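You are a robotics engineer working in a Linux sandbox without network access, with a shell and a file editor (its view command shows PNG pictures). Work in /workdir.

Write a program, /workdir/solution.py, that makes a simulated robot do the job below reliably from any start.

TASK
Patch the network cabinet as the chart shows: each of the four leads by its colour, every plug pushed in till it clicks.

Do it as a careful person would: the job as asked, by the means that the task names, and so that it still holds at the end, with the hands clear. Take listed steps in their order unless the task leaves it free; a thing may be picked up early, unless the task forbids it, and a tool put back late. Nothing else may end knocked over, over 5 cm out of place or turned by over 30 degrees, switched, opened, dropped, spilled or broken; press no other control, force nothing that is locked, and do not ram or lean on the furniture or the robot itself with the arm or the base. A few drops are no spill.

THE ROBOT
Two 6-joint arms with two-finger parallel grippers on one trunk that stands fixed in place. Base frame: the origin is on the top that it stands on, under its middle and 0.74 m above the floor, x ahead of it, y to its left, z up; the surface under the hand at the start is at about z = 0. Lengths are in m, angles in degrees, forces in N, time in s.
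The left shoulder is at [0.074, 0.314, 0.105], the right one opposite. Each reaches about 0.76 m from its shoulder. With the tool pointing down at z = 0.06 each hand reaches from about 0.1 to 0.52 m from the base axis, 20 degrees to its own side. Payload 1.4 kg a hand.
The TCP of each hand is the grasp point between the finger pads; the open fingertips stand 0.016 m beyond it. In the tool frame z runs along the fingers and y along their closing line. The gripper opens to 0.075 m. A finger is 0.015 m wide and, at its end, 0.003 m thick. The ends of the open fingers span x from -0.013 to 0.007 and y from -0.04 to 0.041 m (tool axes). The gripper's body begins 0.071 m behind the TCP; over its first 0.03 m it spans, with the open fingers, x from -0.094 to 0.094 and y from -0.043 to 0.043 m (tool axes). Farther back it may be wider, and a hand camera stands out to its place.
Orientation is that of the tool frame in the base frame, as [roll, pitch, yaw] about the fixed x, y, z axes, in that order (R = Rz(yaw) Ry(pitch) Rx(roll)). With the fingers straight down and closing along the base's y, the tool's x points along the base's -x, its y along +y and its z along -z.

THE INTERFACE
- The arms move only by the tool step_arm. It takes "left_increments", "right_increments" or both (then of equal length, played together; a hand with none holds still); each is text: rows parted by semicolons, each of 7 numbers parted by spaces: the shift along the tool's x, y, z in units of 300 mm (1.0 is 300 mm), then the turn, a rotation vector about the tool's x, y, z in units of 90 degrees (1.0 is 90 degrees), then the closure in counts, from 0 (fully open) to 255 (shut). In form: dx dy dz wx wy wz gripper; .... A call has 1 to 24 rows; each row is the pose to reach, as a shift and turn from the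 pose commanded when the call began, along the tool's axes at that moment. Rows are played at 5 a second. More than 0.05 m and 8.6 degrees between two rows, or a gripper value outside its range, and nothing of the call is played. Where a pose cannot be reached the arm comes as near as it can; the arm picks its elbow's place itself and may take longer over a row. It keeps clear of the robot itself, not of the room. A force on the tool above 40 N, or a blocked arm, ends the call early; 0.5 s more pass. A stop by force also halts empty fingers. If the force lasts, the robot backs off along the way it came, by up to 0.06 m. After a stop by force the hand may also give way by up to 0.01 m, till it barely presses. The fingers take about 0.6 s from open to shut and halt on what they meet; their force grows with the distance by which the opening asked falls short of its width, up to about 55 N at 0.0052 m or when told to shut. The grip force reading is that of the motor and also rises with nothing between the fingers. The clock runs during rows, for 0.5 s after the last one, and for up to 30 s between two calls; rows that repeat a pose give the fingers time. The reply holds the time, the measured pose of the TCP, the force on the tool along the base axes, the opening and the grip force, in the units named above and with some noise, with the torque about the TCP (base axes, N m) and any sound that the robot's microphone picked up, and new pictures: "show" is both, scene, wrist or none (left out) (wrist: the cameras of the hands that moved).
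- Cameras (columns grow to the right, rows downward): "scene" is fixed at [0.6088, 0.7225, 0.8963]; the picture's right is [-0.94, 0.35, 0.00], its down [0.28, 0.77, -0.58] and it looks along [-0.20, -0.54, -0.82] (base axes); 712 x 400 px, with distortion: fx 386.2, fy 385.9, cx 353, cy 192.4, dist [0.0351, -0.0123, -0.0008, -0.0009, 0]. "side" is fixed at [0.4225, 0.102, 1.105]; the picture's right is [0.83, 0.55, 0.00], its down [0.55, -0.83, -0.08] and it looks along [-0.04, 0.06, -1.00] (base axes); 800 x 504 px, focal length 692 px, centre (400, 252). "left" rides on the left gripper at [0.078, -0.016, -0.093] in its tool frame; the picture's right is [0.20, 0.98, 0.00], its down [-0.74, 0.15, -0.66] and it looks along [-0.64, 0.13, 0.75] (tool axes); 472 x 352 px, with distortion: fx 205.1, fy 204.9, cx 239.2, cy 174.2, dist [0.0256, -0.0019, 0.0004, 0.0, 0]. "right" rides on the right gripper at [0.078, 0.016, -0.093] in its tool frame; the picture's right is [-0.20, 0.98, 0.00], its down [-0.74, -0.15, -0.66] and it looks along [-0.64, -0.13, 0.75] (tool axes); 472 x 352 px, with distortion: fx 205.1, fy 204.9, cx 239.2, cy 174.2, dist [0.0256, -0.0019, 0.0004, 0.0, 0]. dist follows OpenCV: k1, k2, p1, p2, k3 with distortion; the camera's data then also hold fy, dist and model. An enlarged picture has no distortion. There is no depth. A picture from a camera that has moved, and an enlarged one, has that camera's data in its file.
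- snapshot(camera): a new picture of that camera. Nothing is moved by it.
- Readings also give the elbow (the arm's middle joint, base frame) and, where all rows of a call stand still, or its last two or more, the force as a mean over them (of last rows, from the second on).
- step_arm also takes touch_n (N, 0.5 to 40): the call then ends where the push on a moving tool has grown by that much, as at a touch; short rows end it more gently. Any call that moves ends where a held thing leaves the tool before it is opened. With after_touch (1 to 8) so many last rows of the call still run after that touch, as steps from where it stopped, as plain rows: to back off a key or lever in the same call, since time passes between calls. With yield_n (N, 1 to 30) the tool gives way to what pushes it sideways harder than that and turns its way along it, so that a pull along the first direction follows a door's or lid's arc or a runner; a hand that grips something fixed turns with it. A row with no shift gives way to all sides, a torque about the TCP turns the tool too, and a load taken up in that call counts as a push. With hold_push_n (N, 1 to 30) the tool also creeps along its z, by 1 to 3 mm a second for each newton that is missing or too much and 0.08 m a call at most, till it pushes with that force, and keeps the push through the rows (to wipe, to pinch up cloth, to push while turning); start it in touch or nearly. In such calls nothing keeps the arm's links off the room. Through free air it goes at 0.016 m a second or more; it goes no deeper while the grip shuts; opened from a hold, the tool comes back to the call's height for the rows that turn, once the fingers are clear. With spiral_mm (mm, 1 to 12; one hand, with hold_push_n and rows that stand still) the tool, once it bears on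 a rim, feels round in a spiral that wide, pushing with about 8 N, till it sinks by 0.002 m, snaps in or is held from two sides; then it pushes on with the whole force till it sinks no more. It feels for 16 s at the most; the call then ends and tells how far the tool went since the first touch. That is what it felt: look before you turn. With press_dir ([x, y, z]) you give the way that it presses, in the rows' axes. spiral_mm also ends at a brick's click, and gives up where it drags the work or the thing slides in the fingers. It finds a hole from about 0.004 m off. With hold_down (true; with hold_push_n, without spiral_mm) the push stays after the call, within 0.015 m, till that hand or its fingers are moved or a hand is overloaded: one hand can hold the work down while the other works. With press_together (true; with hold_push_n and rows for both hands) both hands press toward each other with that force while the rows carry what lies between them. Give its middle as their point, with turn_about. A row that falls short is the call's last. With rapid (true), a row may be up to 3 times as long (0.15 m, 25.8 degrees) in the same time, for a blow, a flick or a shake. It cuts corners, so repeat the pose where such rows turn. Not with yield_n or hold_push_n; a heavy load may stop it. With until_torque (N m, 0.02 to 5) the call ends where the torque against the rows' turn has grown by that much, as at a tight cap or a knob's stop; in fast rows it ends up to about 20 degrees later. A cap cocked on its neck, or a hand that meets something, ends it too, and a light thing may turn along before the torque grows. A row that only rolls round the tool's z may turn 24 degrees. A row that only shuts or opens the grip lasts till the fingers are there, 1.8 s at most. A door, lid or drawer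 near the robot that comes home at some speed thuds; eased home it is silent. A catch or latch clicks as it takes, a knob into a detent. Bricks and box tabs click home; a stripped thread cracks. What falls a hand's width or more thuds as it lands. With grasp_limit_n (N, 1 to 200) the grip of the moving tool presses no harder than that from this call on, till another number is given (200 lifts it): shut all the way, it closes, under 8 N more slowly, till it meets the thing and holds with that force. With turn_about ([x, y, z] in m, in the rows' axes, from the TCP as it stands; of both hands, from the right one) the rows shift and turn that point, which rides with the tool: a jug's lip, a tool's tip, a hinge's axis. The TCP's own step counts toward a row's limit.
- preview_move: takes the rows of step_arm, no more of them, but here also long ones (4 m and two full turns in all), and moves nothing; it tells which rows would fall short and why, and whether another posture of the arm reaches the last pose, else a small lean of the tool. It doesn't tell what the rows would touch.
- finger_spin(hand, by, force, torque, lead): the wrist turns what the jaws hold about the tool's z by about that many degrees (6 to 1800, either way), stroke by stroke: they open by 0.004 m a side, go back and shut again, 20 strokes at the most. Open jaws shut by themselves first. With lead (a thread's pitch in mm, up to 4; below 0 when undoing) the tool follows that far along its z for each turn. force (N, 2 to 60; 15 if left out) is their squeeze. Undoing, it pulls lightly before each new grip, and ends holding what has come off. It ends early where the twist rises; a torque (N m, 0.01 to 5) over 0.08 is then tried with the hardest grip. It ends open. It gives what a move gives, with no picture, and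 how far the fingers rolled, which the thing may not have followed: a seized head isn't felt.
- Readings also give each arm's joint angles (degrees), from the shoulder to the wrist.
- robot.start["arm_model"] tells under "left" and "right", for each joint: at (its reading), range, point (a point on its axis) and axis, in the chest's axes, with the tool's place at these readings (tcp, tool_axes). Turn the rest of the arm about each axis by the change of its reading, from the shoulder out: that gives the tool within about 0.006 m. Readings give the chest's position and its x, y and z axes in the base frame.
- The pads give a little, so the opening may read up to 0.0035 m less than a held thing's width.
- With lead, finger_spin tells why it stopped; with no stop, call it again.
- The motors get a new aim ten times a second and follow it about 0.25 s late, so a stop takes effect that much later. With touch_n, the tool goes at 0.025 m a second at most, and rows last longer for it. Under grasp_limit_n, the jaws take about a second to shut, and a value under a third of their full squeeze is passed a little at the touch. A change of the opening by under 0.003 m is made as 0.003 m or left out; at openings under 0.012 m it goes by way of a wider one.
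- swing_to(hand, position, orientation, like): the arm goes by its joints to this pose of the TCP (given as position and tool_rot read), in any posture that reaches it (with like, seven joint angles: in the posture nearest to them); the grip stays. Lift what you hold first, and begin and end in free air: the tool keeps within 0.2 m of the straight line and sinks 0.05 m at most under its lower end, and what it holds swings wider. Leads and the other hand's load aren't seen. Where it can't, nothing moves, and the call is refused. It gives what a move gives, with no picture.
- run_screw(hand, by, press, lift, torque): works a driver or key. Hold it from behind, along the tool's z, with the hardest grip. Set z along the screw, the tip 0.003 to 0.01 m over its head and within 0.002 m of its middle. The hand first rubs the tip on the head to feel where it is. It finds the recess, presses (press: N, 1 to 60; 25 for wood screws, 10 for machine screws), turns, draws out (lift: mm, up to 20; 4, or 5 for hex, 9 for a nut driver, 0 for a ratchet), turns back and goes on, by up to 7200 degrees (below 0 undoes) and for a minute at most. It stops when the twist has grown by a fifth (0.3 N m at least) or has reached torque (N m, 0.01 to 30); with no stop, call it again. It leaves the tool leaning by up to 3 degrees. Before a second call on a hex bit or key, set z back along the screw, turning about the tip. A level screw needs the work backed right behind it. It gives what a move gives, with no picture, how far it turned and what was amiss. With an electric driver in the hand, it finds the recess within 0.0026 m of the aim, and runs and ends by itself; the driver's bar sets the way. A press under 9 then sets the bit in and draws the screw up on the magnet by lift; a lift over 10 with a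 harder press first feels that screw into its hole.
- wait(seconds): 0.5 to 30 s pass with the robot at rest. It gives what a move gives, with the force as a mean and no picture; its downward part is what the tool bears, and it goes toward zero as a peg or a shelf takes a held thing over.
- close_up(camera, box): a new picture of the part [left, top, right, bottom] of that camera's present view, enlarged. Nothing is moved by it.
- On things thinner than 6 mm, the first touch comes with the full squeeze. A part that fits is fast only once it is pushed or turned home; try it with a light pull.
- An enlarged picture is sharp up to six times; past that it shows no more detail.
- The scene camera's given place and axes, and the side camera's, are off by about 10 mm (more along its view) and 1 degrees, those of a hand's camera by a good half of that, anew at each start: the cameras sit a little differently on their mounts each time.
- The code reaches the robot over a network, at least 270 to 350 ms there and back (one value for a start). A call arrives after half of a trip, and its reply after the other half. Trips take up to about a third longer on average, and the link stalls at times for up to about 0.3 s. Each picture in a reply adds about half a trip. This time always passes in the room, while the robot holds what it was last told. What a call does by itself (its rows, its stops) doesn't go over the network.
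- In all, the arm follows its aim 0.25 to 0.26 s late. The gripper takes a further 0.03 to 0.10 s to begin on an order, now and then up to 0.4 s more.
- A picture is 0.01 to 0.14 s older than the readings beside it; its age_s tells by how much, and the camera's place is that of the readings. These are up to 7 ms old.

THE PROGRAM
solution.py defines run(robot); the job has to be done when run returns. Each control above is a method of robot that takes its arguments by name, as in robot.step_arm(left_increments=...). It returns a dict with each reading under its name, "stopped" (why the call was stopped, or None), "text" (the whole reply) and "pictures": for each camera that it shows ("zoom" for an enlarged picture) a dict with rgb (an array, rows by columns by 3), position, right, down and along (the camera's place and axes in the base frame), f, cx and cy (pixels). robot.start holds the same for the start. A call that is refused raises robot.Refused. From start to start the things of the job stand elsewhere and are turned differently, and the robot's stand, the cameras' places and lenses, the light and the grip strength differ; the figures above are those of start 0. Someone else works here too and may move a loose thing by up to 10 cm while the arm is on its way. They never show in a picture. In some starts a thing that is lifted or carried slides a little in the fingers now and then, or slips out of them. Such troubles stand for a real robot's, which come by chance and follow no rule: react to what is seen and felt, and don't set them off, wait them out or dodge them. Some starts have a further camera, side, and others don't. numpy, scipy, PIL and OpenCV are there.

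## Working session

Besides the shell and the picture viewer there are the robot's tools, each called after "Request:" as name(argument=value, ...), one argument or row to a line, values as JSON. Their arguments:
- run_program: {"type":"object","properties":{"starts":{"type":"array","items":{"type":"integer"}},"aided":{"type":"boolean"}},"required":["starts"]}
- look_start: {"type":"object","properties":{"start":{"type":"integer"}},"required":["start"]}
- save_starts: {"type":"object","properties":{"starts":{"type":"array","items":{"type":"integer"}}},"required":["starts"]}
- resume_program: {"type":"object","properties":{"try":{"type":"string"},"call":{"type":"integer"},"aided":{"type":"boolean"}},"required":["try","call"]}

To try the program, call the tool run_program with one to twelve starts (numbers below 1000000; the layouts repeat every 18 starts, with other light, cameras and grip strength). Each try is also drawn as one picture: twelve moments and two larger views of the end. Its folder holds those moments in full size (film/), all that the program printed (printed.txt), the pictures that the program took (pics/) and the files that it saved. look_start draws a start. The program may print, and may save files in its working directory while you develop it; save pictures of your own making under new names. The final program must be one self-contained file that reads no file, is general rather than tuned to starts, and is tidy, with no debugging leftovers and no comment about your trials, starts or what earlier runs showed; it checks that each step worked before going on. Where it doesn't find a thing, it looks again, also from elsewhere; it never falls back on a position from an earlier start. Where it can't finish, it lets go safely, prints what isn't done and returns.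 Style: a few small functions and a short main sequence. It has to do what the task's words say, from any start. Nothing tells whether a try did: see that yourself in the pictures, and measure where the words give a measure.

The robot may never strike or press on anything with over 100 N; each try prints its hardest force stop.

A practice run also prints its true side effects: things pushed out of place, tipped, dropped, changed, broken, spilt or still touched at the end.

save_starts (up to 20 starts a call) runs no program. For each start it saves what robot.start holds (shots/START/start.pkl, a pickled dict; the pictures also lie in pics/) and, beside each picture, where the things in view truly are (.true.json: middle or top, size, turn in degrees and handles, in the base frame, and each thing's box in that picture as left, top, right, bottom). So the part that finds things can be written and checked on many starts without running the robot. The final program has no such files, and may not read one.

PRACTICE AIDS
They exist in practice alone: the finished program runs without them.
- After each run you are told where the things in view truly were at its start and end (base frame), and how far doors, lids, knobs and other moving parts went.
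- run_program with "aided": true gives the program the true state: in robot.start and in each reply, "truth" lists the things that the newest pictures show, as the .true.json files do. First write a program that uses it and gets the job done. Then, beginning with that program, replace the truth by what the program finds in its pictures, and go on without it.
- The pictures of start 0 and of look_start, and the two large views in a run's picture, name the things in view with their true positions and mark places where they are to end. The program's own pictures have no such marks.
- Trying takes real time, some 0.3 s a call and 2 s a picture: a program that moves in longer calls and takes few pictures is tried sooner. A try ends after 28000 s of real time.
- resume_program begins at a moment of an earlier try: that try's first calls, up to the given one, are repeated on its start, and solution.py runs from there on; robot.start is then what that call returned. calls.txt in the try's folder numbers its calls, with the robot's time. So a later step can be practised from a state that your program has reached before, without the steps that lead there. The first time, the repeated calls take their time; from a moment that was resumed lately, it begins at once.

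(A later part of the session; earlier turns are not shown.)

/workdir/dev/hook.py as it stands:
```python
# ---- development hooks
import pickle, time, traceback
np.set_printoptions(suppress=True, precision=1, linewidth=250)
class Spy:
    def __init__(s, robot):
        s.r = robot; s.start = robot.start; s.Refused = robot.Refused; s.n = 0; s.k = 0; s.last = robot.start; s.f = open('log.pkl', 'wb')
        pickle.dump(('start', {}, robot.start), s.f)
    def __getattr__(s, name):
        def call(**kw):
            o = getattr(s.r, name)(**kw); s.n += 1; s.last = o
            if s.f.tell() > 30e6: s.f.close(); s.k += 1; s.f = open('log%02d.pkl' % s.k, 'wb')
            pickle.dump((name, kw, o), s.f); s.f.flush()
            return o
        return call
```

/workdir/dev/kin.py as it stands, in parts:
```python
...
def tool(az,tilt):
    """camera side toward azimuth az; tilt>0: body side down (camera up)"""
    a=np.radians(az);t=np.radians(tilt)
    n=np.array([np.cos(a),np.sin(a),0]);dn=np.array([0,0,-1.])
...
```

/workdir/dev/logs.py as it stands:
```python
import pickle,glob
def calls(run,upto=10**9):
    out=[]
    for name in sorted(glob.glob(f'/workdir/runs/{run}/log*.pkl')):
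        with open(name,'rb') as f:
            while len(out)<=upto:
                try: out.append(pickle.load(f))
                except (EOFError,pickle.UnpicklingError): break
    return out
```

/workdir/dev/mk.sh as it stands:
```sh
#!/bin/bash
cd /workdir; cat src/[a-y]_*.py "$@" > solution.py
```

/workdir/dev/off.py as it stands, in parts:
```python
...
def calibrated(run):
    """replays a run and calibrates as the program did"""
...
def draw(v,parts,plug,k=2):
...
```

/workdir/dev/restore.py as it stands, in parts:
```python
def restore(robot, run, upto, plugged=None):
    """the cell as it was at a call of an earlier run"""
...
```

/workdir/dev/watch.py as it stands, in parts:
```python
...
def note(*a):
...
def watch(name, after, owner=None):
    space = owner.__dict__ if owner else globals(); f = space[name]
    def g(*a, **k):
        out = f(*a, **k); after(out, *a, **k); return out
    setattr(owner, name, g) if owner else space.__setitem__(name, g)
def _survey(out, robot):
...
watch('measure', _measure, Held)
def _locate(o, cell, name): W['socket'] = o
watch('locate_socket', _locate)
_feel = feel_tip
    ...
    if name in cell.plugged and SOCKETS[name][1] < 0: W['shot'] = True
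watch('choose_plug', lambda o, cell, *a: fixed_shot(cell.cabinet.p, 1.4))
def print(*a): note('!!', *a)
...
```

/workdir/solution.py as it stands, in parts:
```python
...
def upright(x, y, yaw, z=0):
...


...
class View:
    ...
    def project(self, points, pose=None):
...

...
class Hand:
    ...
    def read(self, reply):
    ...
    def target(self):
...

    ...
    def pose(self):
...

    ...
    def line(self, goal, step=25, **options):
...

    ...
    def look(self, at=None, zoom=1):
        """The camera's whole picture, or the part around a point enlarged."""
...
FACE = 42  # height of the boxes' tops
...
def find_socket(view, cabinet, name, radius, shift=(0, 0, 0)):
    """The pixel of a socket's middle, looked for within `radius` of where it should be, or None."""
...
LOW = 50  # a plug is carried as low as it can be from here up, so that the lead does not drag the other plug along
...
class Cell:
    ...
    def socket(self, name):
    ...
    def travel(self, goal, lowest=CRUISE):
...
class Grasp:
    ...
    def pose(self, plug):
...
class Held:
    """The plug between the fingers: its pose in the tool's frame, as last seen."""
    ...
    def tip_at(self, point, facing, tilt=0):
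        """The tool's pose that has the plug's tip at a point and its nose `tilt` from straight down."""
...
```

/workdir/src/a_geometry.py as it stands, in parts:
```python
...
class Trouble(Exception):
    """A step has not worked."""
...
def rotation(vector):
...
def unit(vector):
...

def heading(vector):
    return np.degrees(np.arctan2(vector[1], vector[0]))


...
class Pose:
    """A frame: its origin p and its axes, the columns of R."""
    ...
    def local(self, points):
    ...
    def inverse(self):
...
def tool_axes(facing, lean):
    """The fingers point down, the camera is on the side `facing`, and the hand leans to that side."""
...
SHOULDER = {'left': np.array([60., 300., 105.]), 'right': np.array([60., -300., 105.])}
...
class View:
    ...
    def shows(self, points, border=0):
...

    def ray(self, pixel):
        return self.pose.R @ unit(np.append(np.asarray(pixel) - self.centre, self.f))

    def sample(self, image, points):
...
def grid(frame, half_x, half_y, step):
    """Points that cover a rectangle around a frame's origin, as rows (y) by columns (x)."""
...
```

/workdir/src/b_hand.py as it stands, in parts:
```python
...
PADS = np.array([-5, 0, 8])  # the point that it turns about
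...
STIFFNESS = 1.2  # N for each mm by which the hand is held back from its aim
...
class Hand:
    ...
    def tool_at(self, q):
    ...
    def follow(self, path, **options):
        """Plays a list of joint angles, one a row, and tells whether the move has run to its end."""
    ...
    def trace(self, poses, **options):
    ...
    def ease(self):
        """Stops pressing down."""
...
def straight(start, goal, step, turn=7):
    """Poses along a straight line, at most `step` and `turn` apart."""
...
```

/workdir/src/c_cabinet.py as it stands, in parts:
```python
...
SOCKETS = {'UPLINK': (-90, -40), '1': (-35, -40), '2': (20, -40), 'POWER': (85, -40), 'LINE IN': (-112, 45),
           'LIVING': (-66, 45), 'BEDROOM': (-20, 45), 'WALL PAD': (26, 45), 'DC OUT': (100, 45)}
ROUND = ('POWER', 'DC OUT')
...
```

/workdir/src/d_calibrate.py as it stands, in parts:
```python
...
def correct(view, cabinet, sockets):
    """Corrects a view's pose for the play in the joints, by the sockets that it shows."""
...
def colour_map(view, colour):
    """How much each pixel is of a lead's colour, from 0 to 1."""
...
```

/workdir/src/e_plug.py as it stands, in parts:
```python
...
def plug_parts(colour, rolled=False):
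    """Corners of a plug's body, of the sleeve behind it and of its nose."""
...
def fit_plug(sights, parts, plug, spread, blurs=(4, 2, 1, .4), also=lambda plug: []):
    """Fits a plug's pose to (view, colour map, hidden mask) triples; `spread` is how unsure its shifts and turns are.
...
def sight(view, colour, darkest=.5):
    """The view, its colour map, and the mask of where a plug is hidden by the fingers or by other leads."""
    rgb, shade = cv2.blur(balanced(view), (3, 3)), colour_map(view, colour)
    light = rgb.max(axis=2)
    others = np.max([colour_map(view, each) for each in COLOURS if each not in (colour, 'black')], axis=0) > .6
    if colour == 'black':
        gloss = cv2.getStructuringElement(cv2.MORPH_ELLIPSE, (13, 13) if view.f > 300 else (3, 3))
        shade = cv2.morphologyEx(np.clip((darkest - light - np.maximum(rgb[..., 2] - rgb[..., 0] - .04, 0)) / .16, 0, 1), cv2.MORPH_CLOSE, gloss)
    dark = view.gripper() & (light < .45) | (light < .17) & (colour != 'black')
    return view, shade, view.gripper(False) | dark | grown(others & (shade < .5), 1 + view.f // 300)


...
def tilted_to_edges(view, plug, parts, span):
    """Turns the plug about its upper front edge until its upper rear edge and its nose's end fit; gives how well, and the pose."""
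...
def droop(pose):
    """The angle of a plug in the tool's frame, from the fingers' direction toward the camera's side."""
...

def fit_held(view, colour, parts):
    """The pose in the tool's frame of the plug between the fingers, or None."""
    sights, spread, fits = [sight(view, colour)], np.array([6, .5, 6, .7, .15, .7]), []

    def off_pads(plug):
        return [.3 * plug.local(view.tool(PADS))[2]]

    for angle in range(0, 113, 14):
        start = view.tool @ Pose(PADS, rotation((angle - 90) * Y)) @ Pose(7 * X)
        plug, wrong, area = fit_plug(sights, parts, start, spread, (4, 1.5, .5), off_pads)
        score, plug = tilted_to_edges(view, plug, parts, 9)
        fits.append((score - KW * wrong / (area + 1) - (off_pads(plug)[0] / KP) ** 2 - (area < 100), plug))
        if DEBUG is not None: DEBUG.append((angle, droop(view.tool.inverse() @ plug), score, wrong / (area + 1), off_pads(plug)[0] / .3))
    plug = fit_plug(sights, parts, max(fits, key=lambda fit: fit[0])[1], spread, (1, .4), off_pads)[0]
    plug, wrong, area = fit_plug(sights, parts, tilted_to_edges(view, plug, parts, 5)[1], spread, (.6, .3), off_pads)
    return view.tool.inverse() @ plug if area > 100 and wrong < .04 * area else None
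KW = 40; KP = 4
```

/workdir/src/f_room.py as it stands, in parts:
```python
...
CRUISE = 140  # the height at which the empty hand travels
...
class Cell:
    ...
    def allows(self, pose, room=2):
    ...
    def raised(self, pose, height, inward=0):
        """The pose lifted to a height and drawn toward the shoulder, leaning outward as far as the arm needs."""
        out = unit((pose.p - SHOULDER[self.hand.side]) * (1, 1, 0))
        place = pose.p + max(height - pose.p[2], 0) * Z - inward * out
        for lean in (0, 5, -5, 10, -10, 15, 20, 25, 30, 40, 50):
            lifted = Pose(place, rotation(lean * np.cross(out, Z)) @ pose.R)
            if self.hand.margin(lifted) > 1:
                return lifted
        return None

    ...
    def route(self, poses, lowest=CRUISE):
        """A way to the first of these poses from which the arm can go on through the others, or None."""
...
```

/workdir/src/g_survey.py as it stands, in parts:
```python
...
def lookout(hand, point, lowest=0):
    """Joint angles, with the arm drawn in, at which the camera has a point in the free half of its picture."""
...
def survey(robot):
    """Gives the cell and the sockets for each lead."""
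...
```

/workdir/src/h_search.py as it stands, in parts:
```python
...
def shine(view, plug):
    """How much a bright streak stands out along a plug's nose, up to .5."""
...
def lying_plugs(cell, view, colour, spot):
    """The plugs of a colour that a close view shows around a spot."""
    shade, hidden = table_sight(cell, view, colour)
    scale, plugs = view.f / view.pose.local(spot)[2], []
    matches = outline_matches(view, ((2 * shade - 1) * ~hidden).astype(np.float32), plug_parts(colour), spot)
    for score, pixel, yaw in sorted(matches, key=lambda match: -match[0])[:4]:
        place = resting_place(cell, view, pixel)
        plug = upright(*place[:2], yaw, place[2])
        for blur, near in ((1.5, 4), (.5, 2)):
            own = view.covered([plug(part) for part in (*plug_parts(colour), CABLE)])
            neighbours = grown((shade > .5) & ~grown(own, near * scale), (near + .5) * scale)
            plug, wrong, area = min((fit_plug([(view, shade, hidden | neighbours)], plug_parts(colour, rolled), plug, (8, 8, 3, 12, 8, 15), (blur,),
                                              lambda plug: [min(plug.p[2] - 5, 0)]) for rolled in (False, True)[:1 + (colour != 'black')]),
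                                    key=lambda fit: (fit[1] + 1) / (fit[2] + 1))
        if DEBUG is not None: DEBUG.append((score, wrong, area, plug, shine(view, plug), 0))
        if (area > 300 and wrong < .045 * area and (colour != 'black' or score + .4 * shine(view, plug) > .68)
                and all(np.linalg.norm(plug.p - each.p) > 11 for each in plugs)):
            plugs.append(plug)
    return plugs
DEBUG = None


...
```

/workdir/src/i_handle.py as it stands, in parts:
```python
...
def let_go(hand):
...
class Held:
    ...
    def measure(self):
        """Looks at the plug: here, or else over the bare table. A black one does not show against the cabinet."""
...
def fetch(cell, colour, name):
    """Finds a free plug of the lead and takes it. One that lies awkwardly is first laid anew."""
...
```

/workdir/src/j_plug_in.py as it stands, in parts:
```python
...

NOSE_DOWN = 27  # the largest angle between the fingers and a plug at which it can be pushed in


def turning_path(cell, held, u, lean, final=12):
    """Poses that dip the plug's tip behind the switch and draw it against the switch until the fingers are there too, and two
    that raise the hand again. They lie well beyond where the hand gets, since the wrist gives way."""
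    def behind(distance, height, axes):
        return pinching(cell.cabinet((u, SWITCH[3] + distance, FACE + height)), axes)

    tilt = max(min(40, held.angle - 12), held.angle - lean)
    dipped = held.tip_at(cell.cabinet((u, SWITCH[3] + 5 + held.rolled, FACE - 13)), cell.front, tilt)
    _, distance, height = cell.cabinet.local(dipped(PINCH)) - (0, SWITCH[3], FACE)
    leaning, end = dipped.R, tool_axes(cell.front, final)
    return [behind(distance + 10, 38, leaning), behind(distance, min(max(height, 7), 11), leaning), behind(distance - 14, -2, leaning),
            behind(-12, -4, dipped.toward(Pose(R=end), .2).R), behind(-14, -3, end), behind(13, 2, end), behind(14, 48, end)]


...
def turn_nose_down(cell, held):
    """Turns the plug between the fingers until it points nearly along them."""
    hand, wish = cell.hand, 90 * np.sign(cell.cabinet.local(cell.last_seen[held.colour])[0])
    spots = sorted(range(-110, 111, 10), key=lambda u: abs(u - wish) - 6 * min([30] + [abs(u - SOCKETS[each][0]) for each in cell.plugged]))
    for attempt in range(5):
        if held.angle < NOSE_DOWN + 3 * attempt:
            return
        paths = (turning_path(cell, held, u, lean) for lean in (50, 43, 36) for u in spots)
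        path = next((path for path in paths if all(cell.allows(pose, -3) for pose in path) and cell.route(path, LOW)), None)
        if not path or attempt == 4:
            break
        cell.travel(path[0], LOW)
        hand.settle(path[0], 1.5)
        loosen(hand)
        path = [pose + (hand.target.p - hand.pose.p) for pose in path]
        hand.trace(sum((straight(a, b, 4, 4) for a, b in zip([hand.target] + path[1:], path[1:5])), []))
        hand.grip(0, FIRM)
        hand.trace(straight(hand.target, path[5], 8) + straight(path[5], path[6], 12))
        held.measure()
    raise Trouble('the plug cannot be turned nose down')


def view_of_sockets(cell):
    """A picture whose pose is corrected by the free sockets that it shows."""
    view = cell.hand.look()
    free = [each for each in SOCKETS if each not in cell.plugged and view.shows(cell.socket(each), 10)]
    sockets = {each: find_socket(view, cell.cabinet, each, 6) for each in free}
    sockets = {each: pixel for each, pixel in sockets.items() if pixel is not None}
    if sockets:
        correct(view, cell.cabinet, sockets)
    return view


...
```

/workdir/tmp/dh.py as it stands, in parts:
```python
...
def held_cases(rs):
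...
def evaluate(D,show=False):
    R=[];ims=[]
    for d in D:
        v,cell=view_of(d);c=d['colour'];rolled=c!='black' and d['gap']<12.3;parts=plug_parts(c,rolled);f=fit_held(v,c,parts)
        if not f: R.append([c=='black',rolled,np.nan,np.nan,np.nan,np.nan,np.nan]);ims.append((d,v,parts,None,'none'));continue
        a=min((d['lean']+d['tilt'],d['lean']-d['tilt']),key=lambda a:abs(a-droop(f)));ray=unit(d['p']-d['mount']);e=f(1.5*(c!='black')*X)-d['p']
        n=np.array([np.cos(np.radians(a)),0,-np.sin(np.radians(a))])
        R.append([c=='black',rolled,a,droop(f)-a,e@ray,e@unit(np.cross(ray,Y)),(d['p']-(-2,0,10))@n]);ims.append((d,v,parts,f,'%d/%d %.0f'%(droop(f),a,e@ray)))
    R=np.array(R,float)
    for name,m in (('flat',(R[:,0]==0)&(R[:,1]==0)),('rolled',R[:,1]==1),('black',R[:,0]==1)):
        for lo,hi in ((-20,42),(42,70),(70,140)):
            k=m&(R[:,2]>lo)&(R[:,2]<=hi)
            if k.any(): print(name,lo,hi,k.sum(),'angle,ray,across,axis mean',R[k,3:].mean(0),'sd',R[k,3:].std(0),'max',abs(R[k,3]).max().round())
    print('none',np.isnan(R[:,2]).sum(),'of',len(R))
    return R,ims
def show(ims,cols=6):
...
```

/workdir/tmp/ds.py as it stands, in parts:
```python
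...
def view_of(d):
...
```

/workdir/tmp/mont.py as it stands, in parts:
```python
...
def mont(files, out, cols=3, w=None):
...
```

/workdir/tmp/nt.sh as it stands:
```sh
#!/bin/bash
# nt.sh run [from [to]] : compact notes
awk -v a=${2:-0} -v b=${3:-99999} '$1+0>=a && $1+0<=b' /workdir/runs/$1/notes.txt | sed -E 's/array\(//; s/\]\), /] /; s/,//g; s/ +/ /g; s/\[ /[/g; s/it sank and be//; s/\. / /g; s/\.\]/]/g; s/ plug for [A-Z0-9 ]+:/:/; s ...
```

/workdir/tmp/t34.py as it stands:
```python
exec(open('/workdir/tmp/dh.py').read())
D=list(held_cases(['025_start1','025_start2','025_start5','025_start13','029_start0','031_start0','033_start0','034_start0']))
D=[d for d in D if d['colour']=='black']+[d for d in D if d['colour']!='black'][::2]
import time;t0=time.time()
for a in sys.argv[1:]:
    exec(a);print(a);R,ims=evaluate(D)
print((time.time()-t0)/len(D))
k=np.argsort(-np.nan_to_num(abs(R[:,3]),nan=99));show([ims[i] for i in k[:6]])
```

```bash
cd /workdir; cat > dev/x9.py <<'EOF'
def bring(held, points):
    for p in points: held.hand.line(held.hand.target + (p - held.hand.pose(held.tip)))
def on_face(view, pixel):
    ray = view.ray(pixel); return view.pose.p + ray * (FACE - view.pose.p[2]) / ray[2]
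def trial(cell, held, name, turn=0, drags=(0, 1.5, -1.5, 2.7, -2.7), pecks=((0, 0), (2, 0), (-2, 0), (3.5, 0), (-3.5, 0))):
    h = cell.hand; socket = cell.socket(name); F = upright(0, 0, cell.front + turn).R; ahead, side = F[:, 0], F[:, 1]
    tip = lambda: h.pose(held.tip)
    cell.travel(held.tip_at(socket - 11 * ahead + 16 * Z, cell.front + turn), LOW)
    bring(held, [socket - 11 * ahead + 6 * Z]); h.line(h.target + -14 * Z, 4)
    view = view_of_sockets(cell); px = find_socket(view, cell.cabinet, name, 4); h.look(tip(), 3.2)
    off = socket - on_face(view, view.project(view.tool(held.tip))); goal = tip() + off
    note('touch', (tip() - socket) @ F, 'cmd', (h.target(held.tip) - socket) @ F, 'goal', (goal - socket) @ F, None if px is None else (on_face(view, px) - socket) @ F)
    def up(): h.line(h.target + (tip() - h.target(held.tip))); h.line(h.target + (goal[2] + 12 - tip()[2]) * Z, 6)
    for s in drags:
        up(); p = goal - 7 * ahead + s * side
        bring(held, [p + k * Z for k in (9, 5, 2)]); h.line(h.target + -8 * Z, 4); a = (tip() - goal) @ F
        h.line(h.target + 10 * ahead, 2); b = (tip() - goal) @ F
        h.line(h.target + 12 * ahead, 2); note('drag', s, a, b, (tip() - goal) @ F)
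    for f, s in pecks:
        up(); p = goal + f * ahead + s * side
        bring(held, [p + k * Z for k in (9, 5, 2)]); a = (tip() - goal) @ F
        h.line(h.target + -11 * Z, 4); note('peck', (f, s), a, (tip() - goal) @ F)
    up()
def _run(robot):
    cell, plan = restore(robot, '029_start0', 82); h = cell.hand; cell.last_seen['black'] = cell.cabinet((326, 49, 4)); cell.view = h.look()
    held = Held(cell, 'black')
    turn_nose_down(cell, held)
    trial(cell, held, 'DC OUT')
EOF
python - <<'EOF'
s=open('/workdir/src/j_plug_in.py').read()
s=s.replace("def turning_path(cell, held, u, lean, final=12):","def turning_path(cell, held, u, lean, final):")
s=s.replace("paths = (turning_path(cell, held, u, lean) for lean in (50, 43, 36) for u in spots)","paths = (turning_path(cell, held, u, lean, final) for final in (-14, -4, 8) for lean in (50, 43, 36) for u in spots)")
open('/workdir/src/j_plug_in.py','w').write(s)
EOF
dev/mk.sh dev/hook.py dev/watch.py dev/restore.py dev/x9.py; python -c "import ast;ast.parse(open('/workdir/solution.py').read())"
```

```text
(no output)
```

Request:
resume_program(
  try="029_start0",
  call=82,
  aided=true,
)

```text
start 0: the program ran to its end; ended at 226 s after 94 calls; force stops 0; side effects: net black lead a is still touched; net black lead is still touched; picture: runs/035_start0/film.png
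truly, at the start (base frame, m): yellow lead middle [0.531, 0.318, 0.003]; yellow plug middle [0.501, 0.425, 0.006], turned -153.0 degrees; yellow plug middle [0.462, 0.405, 0.006], turned -153.0 degrees; green lead middle [0.632, 0.413, 0.003]; green plug middle [0.574, 0.507, 0.006], turned -137.0 degrees; green plug middle [0.542, 0.476, 0.006], turned -137.0 degrees; red lead middle [0.192, 0.008, 0.003]; red plug middle [0.133, 0.101, 0.006], turned -136.0 degrees; red plug middle [0.101, 0.07, 0.006], turned -136.0 degrees; black lead middle [0.257, -0.179, 0.003]; black plug middle [0.167, -0.119, 0.006], turned -112.0 degrees; black plug middle [0.15, -0.16, 0.006], turned -112.0 degrees; patch chart middle [0.591, -0.086, 0.133], turned -137.0 degrees; network cabinet middle [0.381, 0.13, 0.021], turned -139.0 degrees
truly, at the end (base frame, m): yellow lead middle [0.531, 0.318, 0.003]; yellow plug middle [0.501, 0.425, 0.006], turned -153.0 degrees; yellow plug middle [0.462, 0.405, 0.006], turned -153.0 degrees; green lead middle [0.632, 0.413, 0.003]; green plug middle [0.574, 0.507, 0.006], turned -137.0 degrees; green plug middle [0.542, 0.476, 0.006], turned -137.0 degrees; red lead middle [0.192, 0.008, 0.003]; red plug middle [0.133, 0.101, 0.006], turned -136.0 degrees; red plug middle [0.101, 0.07, 0.006], turned -136.0 degrees; black lead middle [0.347, -0.059, 0.056]; black plug middle [0.337, 0.029, 0.075], turned -139.0 degrees; black plug middle [0.223, -0.127, 0.006], turned -44.0 degrees; network cabinet middle [0.381, 0.13, 0.021], turned -139.0 degrees; patch chart middle [0.591, -0.086, 0.133], turned -137.0 degrees
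```

```bash
cd /workdir; tmp/nt.sh 035_start0
```

```text
0 survey left 
2 held [4.1 0 10 ] 94 | -0+90 err [2 -1 0]
16 held [-4.1 0 15.4] 18 | -4+28 err [0 -1 -1]
22 touch [-12.2 -0.1 -1.5] cmd [-13.1 0.4 -7.9] goal [-0.8 1.3 -1.5] [-0 0 0]
30 drag 0 [-7 -0.2 -0.1] [-6.5 -1.7 0.1] [-5.2 -2.3 0.4]
38 drag 1.5 [-6.7 1.6 -0.4] [-6.2 0.8 -0.7] [-5.6 -0.1 -0.1]
46 drag -1.5 [-5.9 -1.8 -0.2] [-5.6 -1.9 -0.1] [-4.5 -2.5 0.1]
54 drag 2.7 [-6.3 2.8 -0.5] [-5.8 1.6 -0.3] [-5 1.4 -0.2]
62 drag -2.7 [-7.2 -3.1 -0.7] [-6.7 -3.8 -0.4] [-6.1 -4.4 -0.1]
68 peck 0 0 [0.2 0 2.5] [-1.6 0.2 -5.3]
74 peck 2 0 [1.7 0.1 1.5] [1.8 0.8 -1.4]
80 peck -2 0 [-2 0.2 3.3] [-1.9 -0.2 -4.9]
86 peck 3.5 0 [3 -0.7 1.8] [3.7 0.2 -1.3]
92 peck -3.5 0 [-3 0.2 2.5] [-2 -0 -4.9]
```

```bash
cd /workdir; cp runs/029_start0/{cal,cell}.pkl runs/035_start0/; cat > tmp/t41.py <<'EOF'
exec(open('/workdir/dev/off.py').read())
L,h,V,cab,T=calibrated('035_start0');Z_=[v for v in V if v.f>600];print([v.index for v in Z_])
parts=plug_parts('black');f=fit_held(Z_[1],'black',parts)
ims=[]
for v in Z_[1:3]:
    for k in (0,1):
        im=draw(v,parts if k else [],v.tool@f,1);im=(255*(im/255)**.6).astype(np.uint8)
        ims.append(cv2.getRectSubPix(im,(200,260),tuple(map(float,v.project(v.tool((4,0,24)))))))
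mont(ims,'/workdir/tmp/m.png',4,300)
EOF
python tmp/t41.py
```

```text
[2, 16, 22]
```

View /workdir/tmp/m.png

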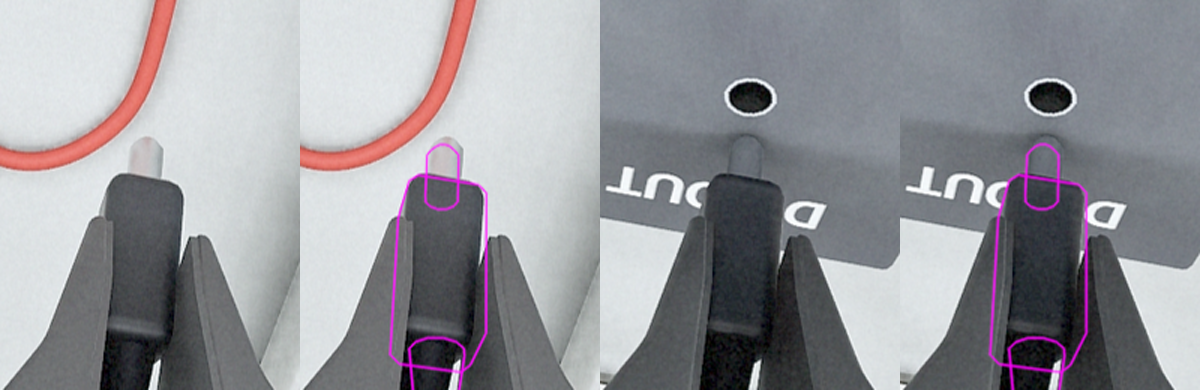

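```bash
cd /workdir; sed -n '1,/^    up()$/p' dev/x9.py > dev/x10.py; cat >> dev/x10.py <<'EOF'
def _run(robot):
    cell, plan = survey(robot)
    held = fetch(cell, 'green', 'BEDROOM')
    turn_nose_down(cell, held)
    trial(cell, held, 'BEDROOM', 0, (), [(0, 0)] + [(f, 0) for f in (2, -2, 3.5, -3.5, 5, -5)] + [(0, s) for s in (1, -1, 2, -2, 3, -3)])
EOF
dev/mk.sh dev/hook.py dev/watch.py dev/x10.py
```

```text
(no output)
```

Request:
run_program(
  starts=[5],
  aided=true,
)

```text
start 5: the program ran to its end; ended at 216 s after 173 calls; force stops 0; side effects: net green lead b is still touched; net green lead is still touched; picture: runs/036_start5/film.png
truly, at the start (base frame, m): yellow lead middle [0.208, -0.05, 0.003]; yellow plug middle [0.165, -0.152, 0.006], turned -34.0 degrees; green lead middle [0.163, 0.137, 0.003]; green plug middle [0.126, 0.033, 0.006], turned -8.0 degrees; green plug middle [0.17, 0.026, 0.006], turned -8.0 degrees; red lead middle [0.68, -0.257, 0.003]; red plug middle [0.589, -0.312, 0.006], turned -54.0 degrees; red plug middle [0.615, -0.348, 0.006], turned -54.0 degrees; black lead middle [0.532, -0.394, 0.003]; black plug middle [0.425, -0.424, 0.006], turned -45.0 degrees; black plug middle [0.456, -0.455, 0.006], turned -45.0 degrees; network cabinet middle [0.44, -0.16, 0.021], turned -61.0 degrees; patch chart middle [0.684, -0.021, 0.133], turned -46.0 degrees
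truly, at the end (base frame, m): yellow lead middle [0.208, -0.05, 0.003]; yellow plug middle [0.165, -0.152, 0.006], turned -34.0 degrees; green lead middle [0.487, -0.035, 0.097]; green plug middle [0.371, 0.002, 0.013], turned -99.0 degrees; green plug middle [0.467, -0.117, 0.077], turned -61.0 degrees; red lead middle [0.68, -0.257, 0.003]; red plug middle [0.589, -0.312, 0.006], turned -54.0 degrees; red plug middle [0.615, -0.348, 0.006], turned -54.0 degrees; black lead middle [0.532, -0.394, 0.003]; black plug middle [0.425, -0.424, 0.006], turned -45.0 degrees; black plug middle [0.456, -0.455, 0.006], turned -45.0 degrees; network cabinet middle [0.44, -0.16, 0.021], turned -61.0 degrees; patch chart middle [0.684, -0.021, 0.133], turned -46.0 degrees
```

```bash
cd /workdir; tmp/nt.sh 036_start5
```

```text
53 survey right 
67 grasp [-296 -148 5] az 53 cost 0 | true [-294 -146 6] 90 53
76 held [3.8 0 8.7] 89 | 0+90 err [-0 -3 -1]
87 held [-5.3 0.4 16 ] 24 | 8+16 err [-0 -0 -2]
93 touch [-13 -0.4 -2 ] cmd [-14.8 -0.6 -7.9] goal [-0.8 -1.4 -2 ] [-0 0 0]
99 peck 0 0 [0.6 -0 0.5] [-1.1 -0.1 -7.4]
105 peck 2 0 [2.7 0.4 3.4] [2.8 0.4 -1.2]
111 peck -2 0 [-1 0 1.8] [-2.2 0.6 -5.9]
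117 peck 3.5 0 [3.2 0.3 4 ] [3 0.3 -0.5]
123 peck -3.5 0 [-2.7 0.2 1.6] [-2.2 0.7 -6.1]
129 peck 5 0 [4.2 -0.2 3.9] [5.2 0.3 -0.8]
135 peck -5 0 [-4.7 -0.4 2 ] [-4.2 -0.1 -1.6]
141 peck 0 1 [0.6 0.7 2.7] [-1.1 1.7 -5 ]
147 peck 0 -1 [-0.1 -0.4 1.2] [-0.9 0.6 -8 ]
153 peck 0 2 [0.2 1.3 3.2] [-0.6 2.1 -6.8]
159 peck 0 -2 [0 -2.3 2.1] [0.7 -3.5 -0.9]
165 peck 0 3 [0.9 3 1.7] [-0.6 2.6 -7.4]
171 peck 0 -3 [-0.8 -3.3 3.9] [0.3 -2.6 -1.1]
```

```bash
cd /workdir; cat > tmp/t42.py <<'EOF'
exec(open('/workdir/tmp/dh.py').read())
D=list(held_cases(['025_start1','025_start2','025_start5','025_start13']))
D=[d for d in D if d['colour']!='black' and d['gap']<12.3];print(len(D))
ims=[]
for d in D[::2]:
    v,cell=view_of(d);parts=plug_parts(d['colour'],True);DEBUG=[];f=fit_held(v,d['colour'],parts)
    a=d['lean']+d['tilt']
    if a<50:
        print(d['run'][4:],d['i'],'true %.0f|%.0f'%(a,d['lean']-d['tilt']),'fit',f and round(droop(f)),' '.join('%d:%.2f/%.0f/%.0f'%(x[1],x[2],1000*x[3],x[4]) for x in DEBUG[:5]))
        ims.append((d,v,parts,f,'%d'%a))
show(ims[:12:2])
EOF
python tmp/t42.py
```

```text
43
start1 448 true 42|-16 fit 44 2:0.06/6/3 8:0.04/5/3 36:0.13/5/-4 45:0.82/3/-2 58:0.52/6/-3
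start1 464 true 43|-15 fit 41 -8:0.06/3/5 12:0.04/9/1 32:0.15/13/-3 35:0.64/10/-0 50:0.51/8/-1
start1 503 true 42|-14 fit 43 9:0.04/6/0 11:0.03/5/2 33:0.09/5/-3 43:0.69/4/-2 60:0.40/6/-4
start1 519 true 37|-11 fit 39 -3:0.03/2/3 19:0.04/8/-3 30:0.23/10/-4 40:0.52/9/-2 64:0.34/10/-6
start2 566 true 40|-12 fit 56 -4:0.04/5/5 15:0.06/10/-0 33:0.18/11/-4 51:0.59/8/-6 64:0.35/11/-7
start2 625 true 35|29 fit 4 3:0.15/7/1 21:0.07/34/-4 29:0.57/53/-3 33:0.41/49/0 59:0.77/39/-5
start2 678 true 44|34 fit 8 9:0.21/8/-2 20:0.25/23/-3 34:0.68/29/-5 33:0.63/25/-1 60:0.41/26/-6
start5 293 true 35|-7 fit 33 -3:0.03/10/7 20:0.10/3/-1 37:1.52/1/-4 32:0.70/1/2 64:0.62/6/-6
start5 587 true 38|-10 fit -6 -6:0.03/2/4 23:0.03/13/-3 37:0.67/21/-4 35:0.50/15/-1 64:0.49/13/-6
start5 610 true 39|37 fit -2 -2:0.04/6/3 11:0.02/23/0 37:0.14/28/-5 33:0.43/21/-0 60:0.54/20/-4
start5 632 true 20|-4 fit 18 3:0.02/1/-2 18:0.51/2/-4 18:0.26/10/-0 44:0.24/16/-2 64:0.16/23/-2
start5 753 true 37|-9 fit -5 -3:0.03/4/4 23:0.07/17/-5 30:0.29/20/-5 36:0.44/18/-2 64:0.23/18/-8
start5 776 true 43|-17 fit 59 6:0.02/3/-0 23:0.02/17/-4 32:0.06/22/-4 33:0.48/15/-1 57:0.60/12/-4
start5 798 true 15|13 fit 12 8:0.08/1/-4 12:0.68/4/-3 19:0.05/8/-2 37:0.14/15/-1 58:0.05/16/-1
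```

View /workdir/tmp/m.png

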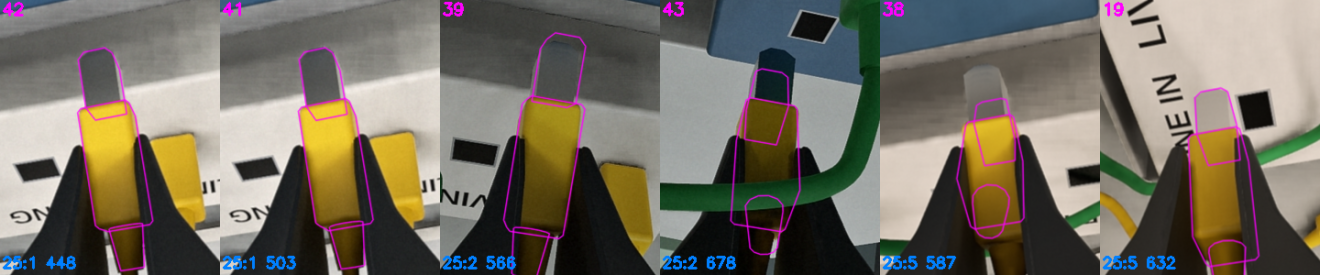

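```bash
cd /workdir; python - <<'EOF'
s=open('/workdir/src/e_plug.py').read()
s=s.replace("| (light < .17) & (colour != 'black')","| (light < DK) & (shade < .9) & (colour != 'black')")
s=s.replace("KW = 40; KP = 4","KW = 40; KP = 4; DK = .17; LAST = 0")
s=s.replace("    return view.tool.inverse() @ plug if area","    if LAST: plug = tilted_to_edges(view, plug, parts, LAST)[1]\n    return view.tool.inverse() @ plug if area")
open('/workdir/src/e_plug.py','w').write(s)
s=open('/workdir/tmp/dh.py').read()
s=s.replace("""        for lo,hi in ((-20,42),(42,70),(70,140)):
            k=m&(R[:,2]>lo)&(R[:,2]<=hi)
            if k.any(): print(name,lo,hi,k.sum(),'angle,ray,across,axis mean',R[k,3:].mean(0),'sd',R[k,3:].std(0),'max',abs(R[k,3]).max().round())
""","""        for lo,hi in ((-20,50),(50,140)):
            k=m&(R[:,2]>lo)&(R[:,2]<=hi)
            if k.any(): print(name[0]+'<>'[lo>0],k.sum(),'%+.0f~%.0f/%.0f r%+.0f~%.0f'%(R[k,3].mean(),R[k,3].std(),abs(R[k,3]).max(),R[k,4].mean(),R[k,4].std()),end=' | ')
""").replace("a=min((d['lean']+d['tilt'],d['lean']-d['tilt']),key=lambda a:abs(a-droop(f)))","a=min((d['lean']+d['tilt'],d['lean']-d['tilt']),key=lambda a:abs(a-droop(f))+100*(a<0))")
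open('/workdir/tmp/dh.py','w').write(s)
s=open('/workdir/tmp/t34.py').read()
s=s.replace("'034_start0'","'034_start0','035_start0','036_start5'")
open('/workdir/tmp/t34.py','w').write(s)
EOF
python tmp/t34.py "DK=.3" "KW=20" "KW=10" "KW=20;DK=.4" "DK=.3;LAST=8"
```

```text
DK=.3
f< 26 +0~5/18 r+1~2 | f> 20 -0~3/8 r+1~2 | r< 11 -1~2/6 r-0~2 | r> 9 +3~6/16 r+3~2 | b< 6 -20~17/43 r+6~7 | b> 8 +2~4/10 r+3~3 | none 3 of 83
KW=20
f< 26 +0~5/18 r+1~2 | f> 20 -1~3/8 r+1~2 | r< 11 +4~10/27 r-1~2 | r> 9 +1~10/20 r+4~2 | b< 6 -5~4/10 r+1~1 | b> 8 +0~6/13 r+3~3 | none 3 of 83
KW=10
f< 26 +0~5/18 r+1~2 | f> 20 -0~4/10 r+1~2 | r< 11 +4~10/27 r-1~2 | r> 9 +0~9/20 r+4~2 | b< 6 -5~4/10 r+1~1 | b> 7 -0~6/13 r+3~3 | none 4 of 83
KW=20;DK=.4
f< 26 -0~5/18 r+1~2 | f> 20 -1~3/9 r+1~2 | r< 11 +5~10/28 r-1~2 | r> 10 +0~9/18 r+4~2 | b< 6 -5~4/10 r+1~1 | b> 8 +0~6/13 r+3~3 | none 2 of 83
DK=.3;LAST=8
f< 26 +0~5/20 r+1~2 | f> 20 -0~3/9 r+1~2 | r< 11 +4~10/29 r-1~3 | r> 9 +0~6/12 r+4~3 | b< 6 -3~4/9 r+1~1 | b> 8 +2~4/10 r+4~3 | none 3 of 83
6.614069321069373
```

```bash
cd /workdir; python - <<'EOF'
s=open('/workdir/src/e_plug.py').read()
s=s.replace("(light < DK)","(light < .3)")
a=s.index("def fit_held(")
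s=s[:a]+'''def fit_held(view, colour, parts):
    """The pose in the tool's frame of the plug between the fingers, or None."""
    sights, spread, fits = [sight(view, colour)], np.array([6, .5, 6, .7, .15, .7]), []
    trust = 20 if colour == 'black' else 40  # in the colour, as against the edges

    def off_pads(plug):
        return [.3 * plug.local(view.tool(PADS))[2]]

    for angle in range(0, 113, 14):
        start = view.tool @ Pose(PADS, rotation((angle - 90) * Y)) @ Pose(7 * X)
        plug, wrong, area = fit_plug(sights, parts, start, spread, (4, 1.5, .5), off_pads)
        score, plug = tilted_to_edges(view, plug, parts, 9)
        fits.append((score - trust * wrong / (area + 1) - .7 * off_pads(plug)[0] ** 2 - (area < 100), plug))
    plug = fit_plug(sights, parts, max(fits, key=lambda fit: fit[0])[1], spread, (1, .4), off_pads)[0]
    plug, wrong, area = fit_plug(sights, parts, tilted_to_edges(view, plug, parts, 5)[1], spread, (.6, .3), off_pads)
    return view.tool.inverse() @ tilted_to_edges(view, plug, parts, 8)[1] if area > 100 and wrong < .04 * area else None
'''
open('/workdir/src/e_plug.py','w').write(s)

s=open('/workdir/src/h_search.py').read()
s=s.replace("        if DEBUG is not None: DEBUG.append((score, wrong, area, plug, shine(view, plug), 0))\n","").replace("DEBUG = None\n","")
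s=s.replace('''    ray = view.ray(pixel)
    high, low = (view.pose.p + ray * (height - view.pose.p[2]) / min(ray[2], -.01) for height in (FACE + 6, 6))
''','''    high, low = view.at_height(pixel, FACE + 6), view.at_height(pixel, 6)
''')
open('/workdir/src/h_search.py','w').write(s)

s=open('/workdir/src/a_geometry.py').read()
s=s.replace('''    def ray(self, pixel):
        return self.pose.R @ unit(np.append(np.asarray(pixel) - self.centre, self.f))
''','''    def at_height(self, pixel, height):
        """The point at a height that is seen at a pixel."""
        ray = self.pose.R @ unit(np.append(np.asarray(pixel) - self.centre, self.f))
        return self.pose.p + ray * (height - self.pose.p[2]) / min(ray[2], -.01)
''')
open('/workdir/src/a_geometry.py','w').write(s)

s=open('/workdir/src/j_plug_in.py').read()
a=s.index("def view_of_sockets(")
s=s[:a]+'''def pose_at_socket(cell, held, name, attempt):
    """A pose of the tool that has the plug's tip at the mouth of a socket, and from which the arm can push it in."""
    socket, side = cell.socket(name), 90 * np.sign(SOCKETS[name][0]) * (-1) ** attempt
    turns = (side, -side) if held.rolled else side * np.array([0, 1, -1, 2, -2, 3, -3]) / 3 if name in ROUND else (0,)
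    for tilt, turn in product((0, 6, -6, 12, -12), turns):
        pose = held.tip_at(socket, cell.front + turn, tilt)
        poses = [pose + (16 * Z - BESIDE * level(pose.R[:, 0])), pose + 12 * Z, pose + -12 * Z]
        if all(cell.allows(each, -8) for each in poses) and cell.route(poses, LOW):
            return pose
    raise Trouble('the socket is out of reach')


def dab(held, point):
    """Lowers the plug's tip on a point, making up for the soft joints on the way, and presses lightly. Gives where it gets."""
    hand = held.hand
    for height in (9, 5, 2):
        hand.line(hand.target + (point + height * Z - hand.pose(held.tip)))
    hand.line(hand.target + (point[2] - 9 - hand.pose(held.tip)[2]) * Z, 4)
    return hand.pose(held.tip)


def raise_tip(held, height):
    hand = held.hand
    slack = hand.target + (hand.pose(held.tip) - hand.target(held.tip))
    hand.trace(straight(hand.target, slack, 12) + straight(slack, slack + (height - slack(held.tip)[2]) * Z, 6))


def open_sockets(cell, view, names):
    """The pixels of those of these sockets that the view shows empty."""
    found = {name: find_socket(view, cell.cabinet, name, 6) for name in names if view.shows(cell.socket(name), 10)}
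    return {name: pixel for name, pixel in found.items() if pixel is not None}


def feel_for_socket(cell, held, name, ahead):
    """Sets the tip down beside a socket, so that the camera has both on one plane. Gives where the hand has to think the socket."""
    point = cell.socket(name) - BESIDE * ahead
    tip = dab(held, point + 2 * Z)
    if tip[2] < FACE - 4:
        raise_tip(held, FACE + 6)
        tip = dab(held, point - 5 * Z)
    view = cell.hand.look()
    sockets = open_sockets(cell, view, set(SOCKETS) - set(cell.plugged))
    if sockets:
        correct(view, cell.cabinet, sockets)
    seen = view.at_height(view.project(view.tool(held.tip)), FACE + 1)
    return tip + (cell.socket(name) - seen) * (1, 1, 0)


def press(hand, force, **options):
    """Pushes straight down and tells whether something has clicked."""
    if hand.follow([hand.q] * 10, hold_push_n=force, press_dir=(hand.aim.R.T @ -Z).tolist(), **options):
        hand.aim, hand.adrift = hand.reading + (hand.sag - max(hand.force[2], 0) / STIFFNESS * Z), True
    hand.ease()
    return hand.clicked


def insert(cell, held, name, attempt):
    """Finds the socket's mouth with the upright plug and pushes it in. Tells whether it has clicked."""
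    hand, pose = cell.hand, pose_at_socket(cell, held, name, attempt)
    ahead = level(pose.R[:, 0])
    cell.travel(pose + (16 * Z - BESIDE * ahead), LOW)
    mouth = feel_for_socket(cell, held, name, ahead)
    for forth, aside in PROBES:
        raise_tip(held, mouth[2] + 12)
        hand.clicked = False
        if dab(held, mouth + forth * ahead + aside * np.cross(Z, ahead))[2] < mouth[2] - 3.2:
            if press(hand, 28) or press(hand, 30, spiral_mm=4):
                return True
            break
    raise_tip(held, mouth[2] + 20)
    return False
'''
s=s.replace('''NOSE_DOWN = 27  # the largest angle between the fingers and a plug at which it can be pushed in
''','''NOSE_DOWN = 30  # the largest angle between the fingers and a plug at which it is easy to push in
BESIDE = 11  # how far from a socket the tip is first set down
PROBES = ((0, 0), (-3, 0), (3, 0), (0, 3), (0, -3), (-6, 0), (6, 0), (-3.5, 3), (-3.5, -3))  # where it feels for the mouth
''').replace("NOSE_DOWN + 3 * attempt","NOSE_DOWN + 4 * (attempt - 1)")
open('/workdir/src/j_plug_in.py','w').write(s)

s=open('/workdir/src/a_geometry.py').read()
s=s.replace('''def heading(vector):''','''def level(vector):
    return unit(vector * (1, 1, 0))


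def heading(vector):''')
open('/workdir/src/a_geometry.py','w').write(s)
s=open('/workdir/src/f_room.py').read()
s=s.replace("unit((pose.p - SHOULDER[self.hand.side]) * (1, 1, 0))","level(pose.p - SHOULDER[self.hand.side])")
open('/workdir/src/f_room.py','w').write(s)
EOF
grep -n "\.ray(" src/*.py
cat > src/y_main.py <<'EOF'


# ------------------------------------------------------------------ the job

ORDER = ('green', 'red', 'yellow', 'black')  # from the middle of the cabinet outward


def attempted(step, *arguments):
    """Runs a step and tells whether it has worked."""
    try:
        step(*arguments)
    except Trouble as trouble:
        print('%s: %s' % (step.__name__, trouble))
        return False
    return True


def connect(cell, colour, name):
    """Puts a free plug of the lead into a socket."""
    held = fetch(cell, colour, name)
    for attempt in range(3):
        turn_nose_down(cell, held)
        if insert(cell, held, name, attempt):
            cell.plugged[name] = colour
            return let_go(cell.hand)
        held.measure()
    raise Trouble('the plug does not click in')


def free_hand(cell, colour):
    """Lays down what the fingers hold and lifts the hand clear."""
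    hand = cell.hand
    attempted(hand.line, hand.target + 15 * Z, 8)
    if not (hand.closure == 255 and hand.gap > 3 and attempted(lay_down, cell, colour, tool_axes(0, -20), 0, 26)):
        attempted(let_go, hand)


def inspect(cell):
    """Draws the arm back, looks at the cabinet and forgets the plugs that are not in their sockets."""
    hand = cell.hand
    cell.travel(hand.tool_at(lookout(hand, cell.cabinet.p, CRUISE)))
    for name, colour in list(cell.plugged.items()):
        view = hand.look(cell.socket(name) + 10 * Z, 3)
        body = grid(Pose(cell.socket(name) + 15 * Z, view.pose.R), 5, 5, 1)
        if open_sockets(cell, view, [name]) or view.sample(colour_map(view, colour), body).mean() < .15:
            del cell.plugged[name]


def run(robot):
    try:
        cell, plan = survey(robot)
    except Trouble as trouble:
        return print('No lead is patched: %s.' % trouble)
    wanted = {name: colour for colour in ORDER for name in plan[colour]}
    for _ in range(3):
        for name, _ in product(wanted, range(3)):
            if name not in cell.plugged and not attempted(connect, cell, wanted[name], name):
                free_hand(cell, wanted[name])
        attempted(inspect, cell)
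        if cell.plugged == wanted:
            return print('All four leads are patched.')
    print('Not done:', ', '.join('%s plug in %s' % (colour, name) for name, colour in wanted.items() if name not in cell.plugged))
EOF
python - <<'EOF'
s=open('/workdir/dev/watch.py').read()
a=s.index("def _locate(");b=s.index("watch('choose_plug'")
s=s[:a]+'''def _feel(o, cell, held, name, ahead):
    W['mouth'] = o; W['F'] = np.column_stack([ahead, np.cross(Z, ahead), Z]); note('  mouth', (o - cell.socket(name)) @ W['F'], 'lean %.0f' % np.degrees(np.arcsin(-ahead @ cell.hand.pose.R[:, 2])))
watch('feel_for_socket', _feel)
watch('pose_at_socket', lambda *a: W.pop('mouth', 0))
watch('dab', lambda o, held, p: 'mouth' in W and note('  dab', (o - W['mouth']) @ W['F']))
watch('press', lambda o, hand, *a, **k: note('  press', ((hand.pose(W['held'].tip) - W['mouth']) @ W['F']).round(), 'SNAP' * hand.clicked))
_connect = connect
def connect(cell, colour, name):
    note(colour, name, 't=%d' % W['spy'].last.get('time', 0)); _connect(cell, colour, name)
watch('inspect', lambda o, cell: note('inspect', len(cell.plugged)))
'''+s[b:]
s=s.replace("    setattr(owner, name, g) if owner","    g.__name__ = name; setattr(owner, name, g) if owner")
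open('/workdir/dev/watch.py','w').write(s)
EOF
cat > tmp/nt.sh <<'EOF'
#!/bin/bash
# nt.sh run [from [to]] : compact notes, one line for each attempt
awk -v a=${2:-0} -v b=${3:-99999} '$1+0>=a && $1+0<=b' /workdir/runs/$1/notes.txt | sed -E 's/array\(//; s/\]\), /] /; s/,//g; s/ +/ /g; s/\[ /[/g; s/ \]/]/g; s/\. / /g; s/\.\]/]/g; s/[()]//g; s/connect: //; s/^[0-9]+ (dab|press|mouth)/\1/' | { if [ -z "$V" ]; then sed -E 's/ err .*//; s/held \[[^]]*\]/held/; s/ \| /|/; s/\|true.*//; s/ cost 0//'; else cat; fi; } | cut -c1-150 | awk '/^[0-9]+ (green|red|yellow|black|inspect) /{printf "\n"} {printf "%s; ", $0} END{print ""}'
EOF
cat tmp/t32.py | head -20
```

```text
exec(open('/workdir/tmp/ds.py').read())
import time
if len(sys.argv)>1: RS=sum((runs(r) for r in sys.argv[1:]),[])
rng=np.random.default_rng(0);bad=[];n=0;t0=time.time();E=[];good=[];false=[]
for d,c,p,yaw,tilt in cases(RS):
    v,cell=view_of(d);n+=1;DEBUG=[]
    spot=resting_place(cell,v,v.project(p+rng.normal(0,4,3)*(1,1,0)))
    F=lying_plugs(cell,v,c,spot);sc=v.f/v.pose.local(p)[2]
    off=lambda f,p:np.linalg.norm(v.project(f.p)-v.project(p))/sc
    f=min(F,key=lambda f:off(f,p)) if F else None
    for s_,w,a_,g in DEBUG:
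        t=min(off(g,q[1]) for q in d['plugs'] if q[0]==c)
        (good if t<15 else false).append((s_,w/(a_+1),a_))
        if t>=15 and any(g is x for x in F): bad.append((d,c,g.p,g,'FALSE %.2f %.3f %d'%(s_,w/a_,a_)))
    if f and off(f,p)<15:
        a=abs(wrap(heading(f.R[:,0])-yaw));E.append([*(f.local(p)-(1.5*(c!='black'),0,0)),f.p[2]-p[2],min(a,abs(a-90),180-a),c=='black'])
    else:
        g=min(DEBUG,key=lambda x:off(x[3],p)) if DEBUG else None
        bad.append((d,c,p,g and g[3],'%.2f %.3f %d'%(g[0],g[1]/(g[2]+1),g[2]) if g else 'none'))
E=np.array(E);np.set_printoptions(precision=2)
```

```bash
cd /workdir; (python tmp/t34.py "pass" > tmp/o1 2>&1 &) ; sed -i 's/^if len(sys.argv)>1: RS=.*/RS=sys.argv[1:]/' tmp/t32.py; python tmp/t32.py 024_start13 024_start2 024_start5 025_start5 029_start0 2>&1 | head -4 | cut -c1-200; sleep 60; cat tmp/o1
```

```text
49 1 time 1.0978093390562096 [1.37 2.37 1.24 1.12 0.9  0.  ] z [array([-4.01, -1.08,  0.18]), array([-1.27, -0.57,  8.23])]
Traceback (most recent call last):
  File "/workdir/tmp/t32.py", line 21, in <module>
    print(n,len(bad),'time',(time.time()-t0)/n,np.median(np.abs(E),0),'z',[np.percentile(E[E[:,5]==b,3],(10,50,90)) for b in (0,1) if (E[:,5]==b).any()]);print('good',np.percentile(good,(3,10,50,90,97
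```

```bash
cd /workdir; sleep 45; cat tmp/o1; dev/mk.sh dev/hook.py dev/watch.py; python -m pyflakes solution.py 2>&1 | head
```

```text
python3.13: No module named pyflakes
```

```bash
cd /workdir; sleep 30; cat tmp/o1; pgrep -f t34.py
```

```text
pass
f< 26 +2~9/38 r+1~2 | f> 20 +1~3/10 r+1~2 | r< 11 +0~10/25 r-1~3 | r> 9 +1~5/12 r+4~1 | b< 6 -8~6/18 r+1~4 | b> 6 -3~14/35 r+3~2 | none 5 of 83
2.2015253865575217
```

```bash
cd /workdir; sed -i 's|- .7 \* off_pads(plug)\[0\] \*\* 2 -|- off_pads(plug)[0] ** 2 / 16 -|' src/e_plug.py; grep -n "fits.append" src/e_plug.py; dev/mk.sh dev/hook.py dev/watch.py; cp -r src bak/src_037
```

```text
132:        fits.append((score - trust * wrong / (area + 1) - off_pads(plug)[0] ** 2 / 16 - (area < 100), plug))
```

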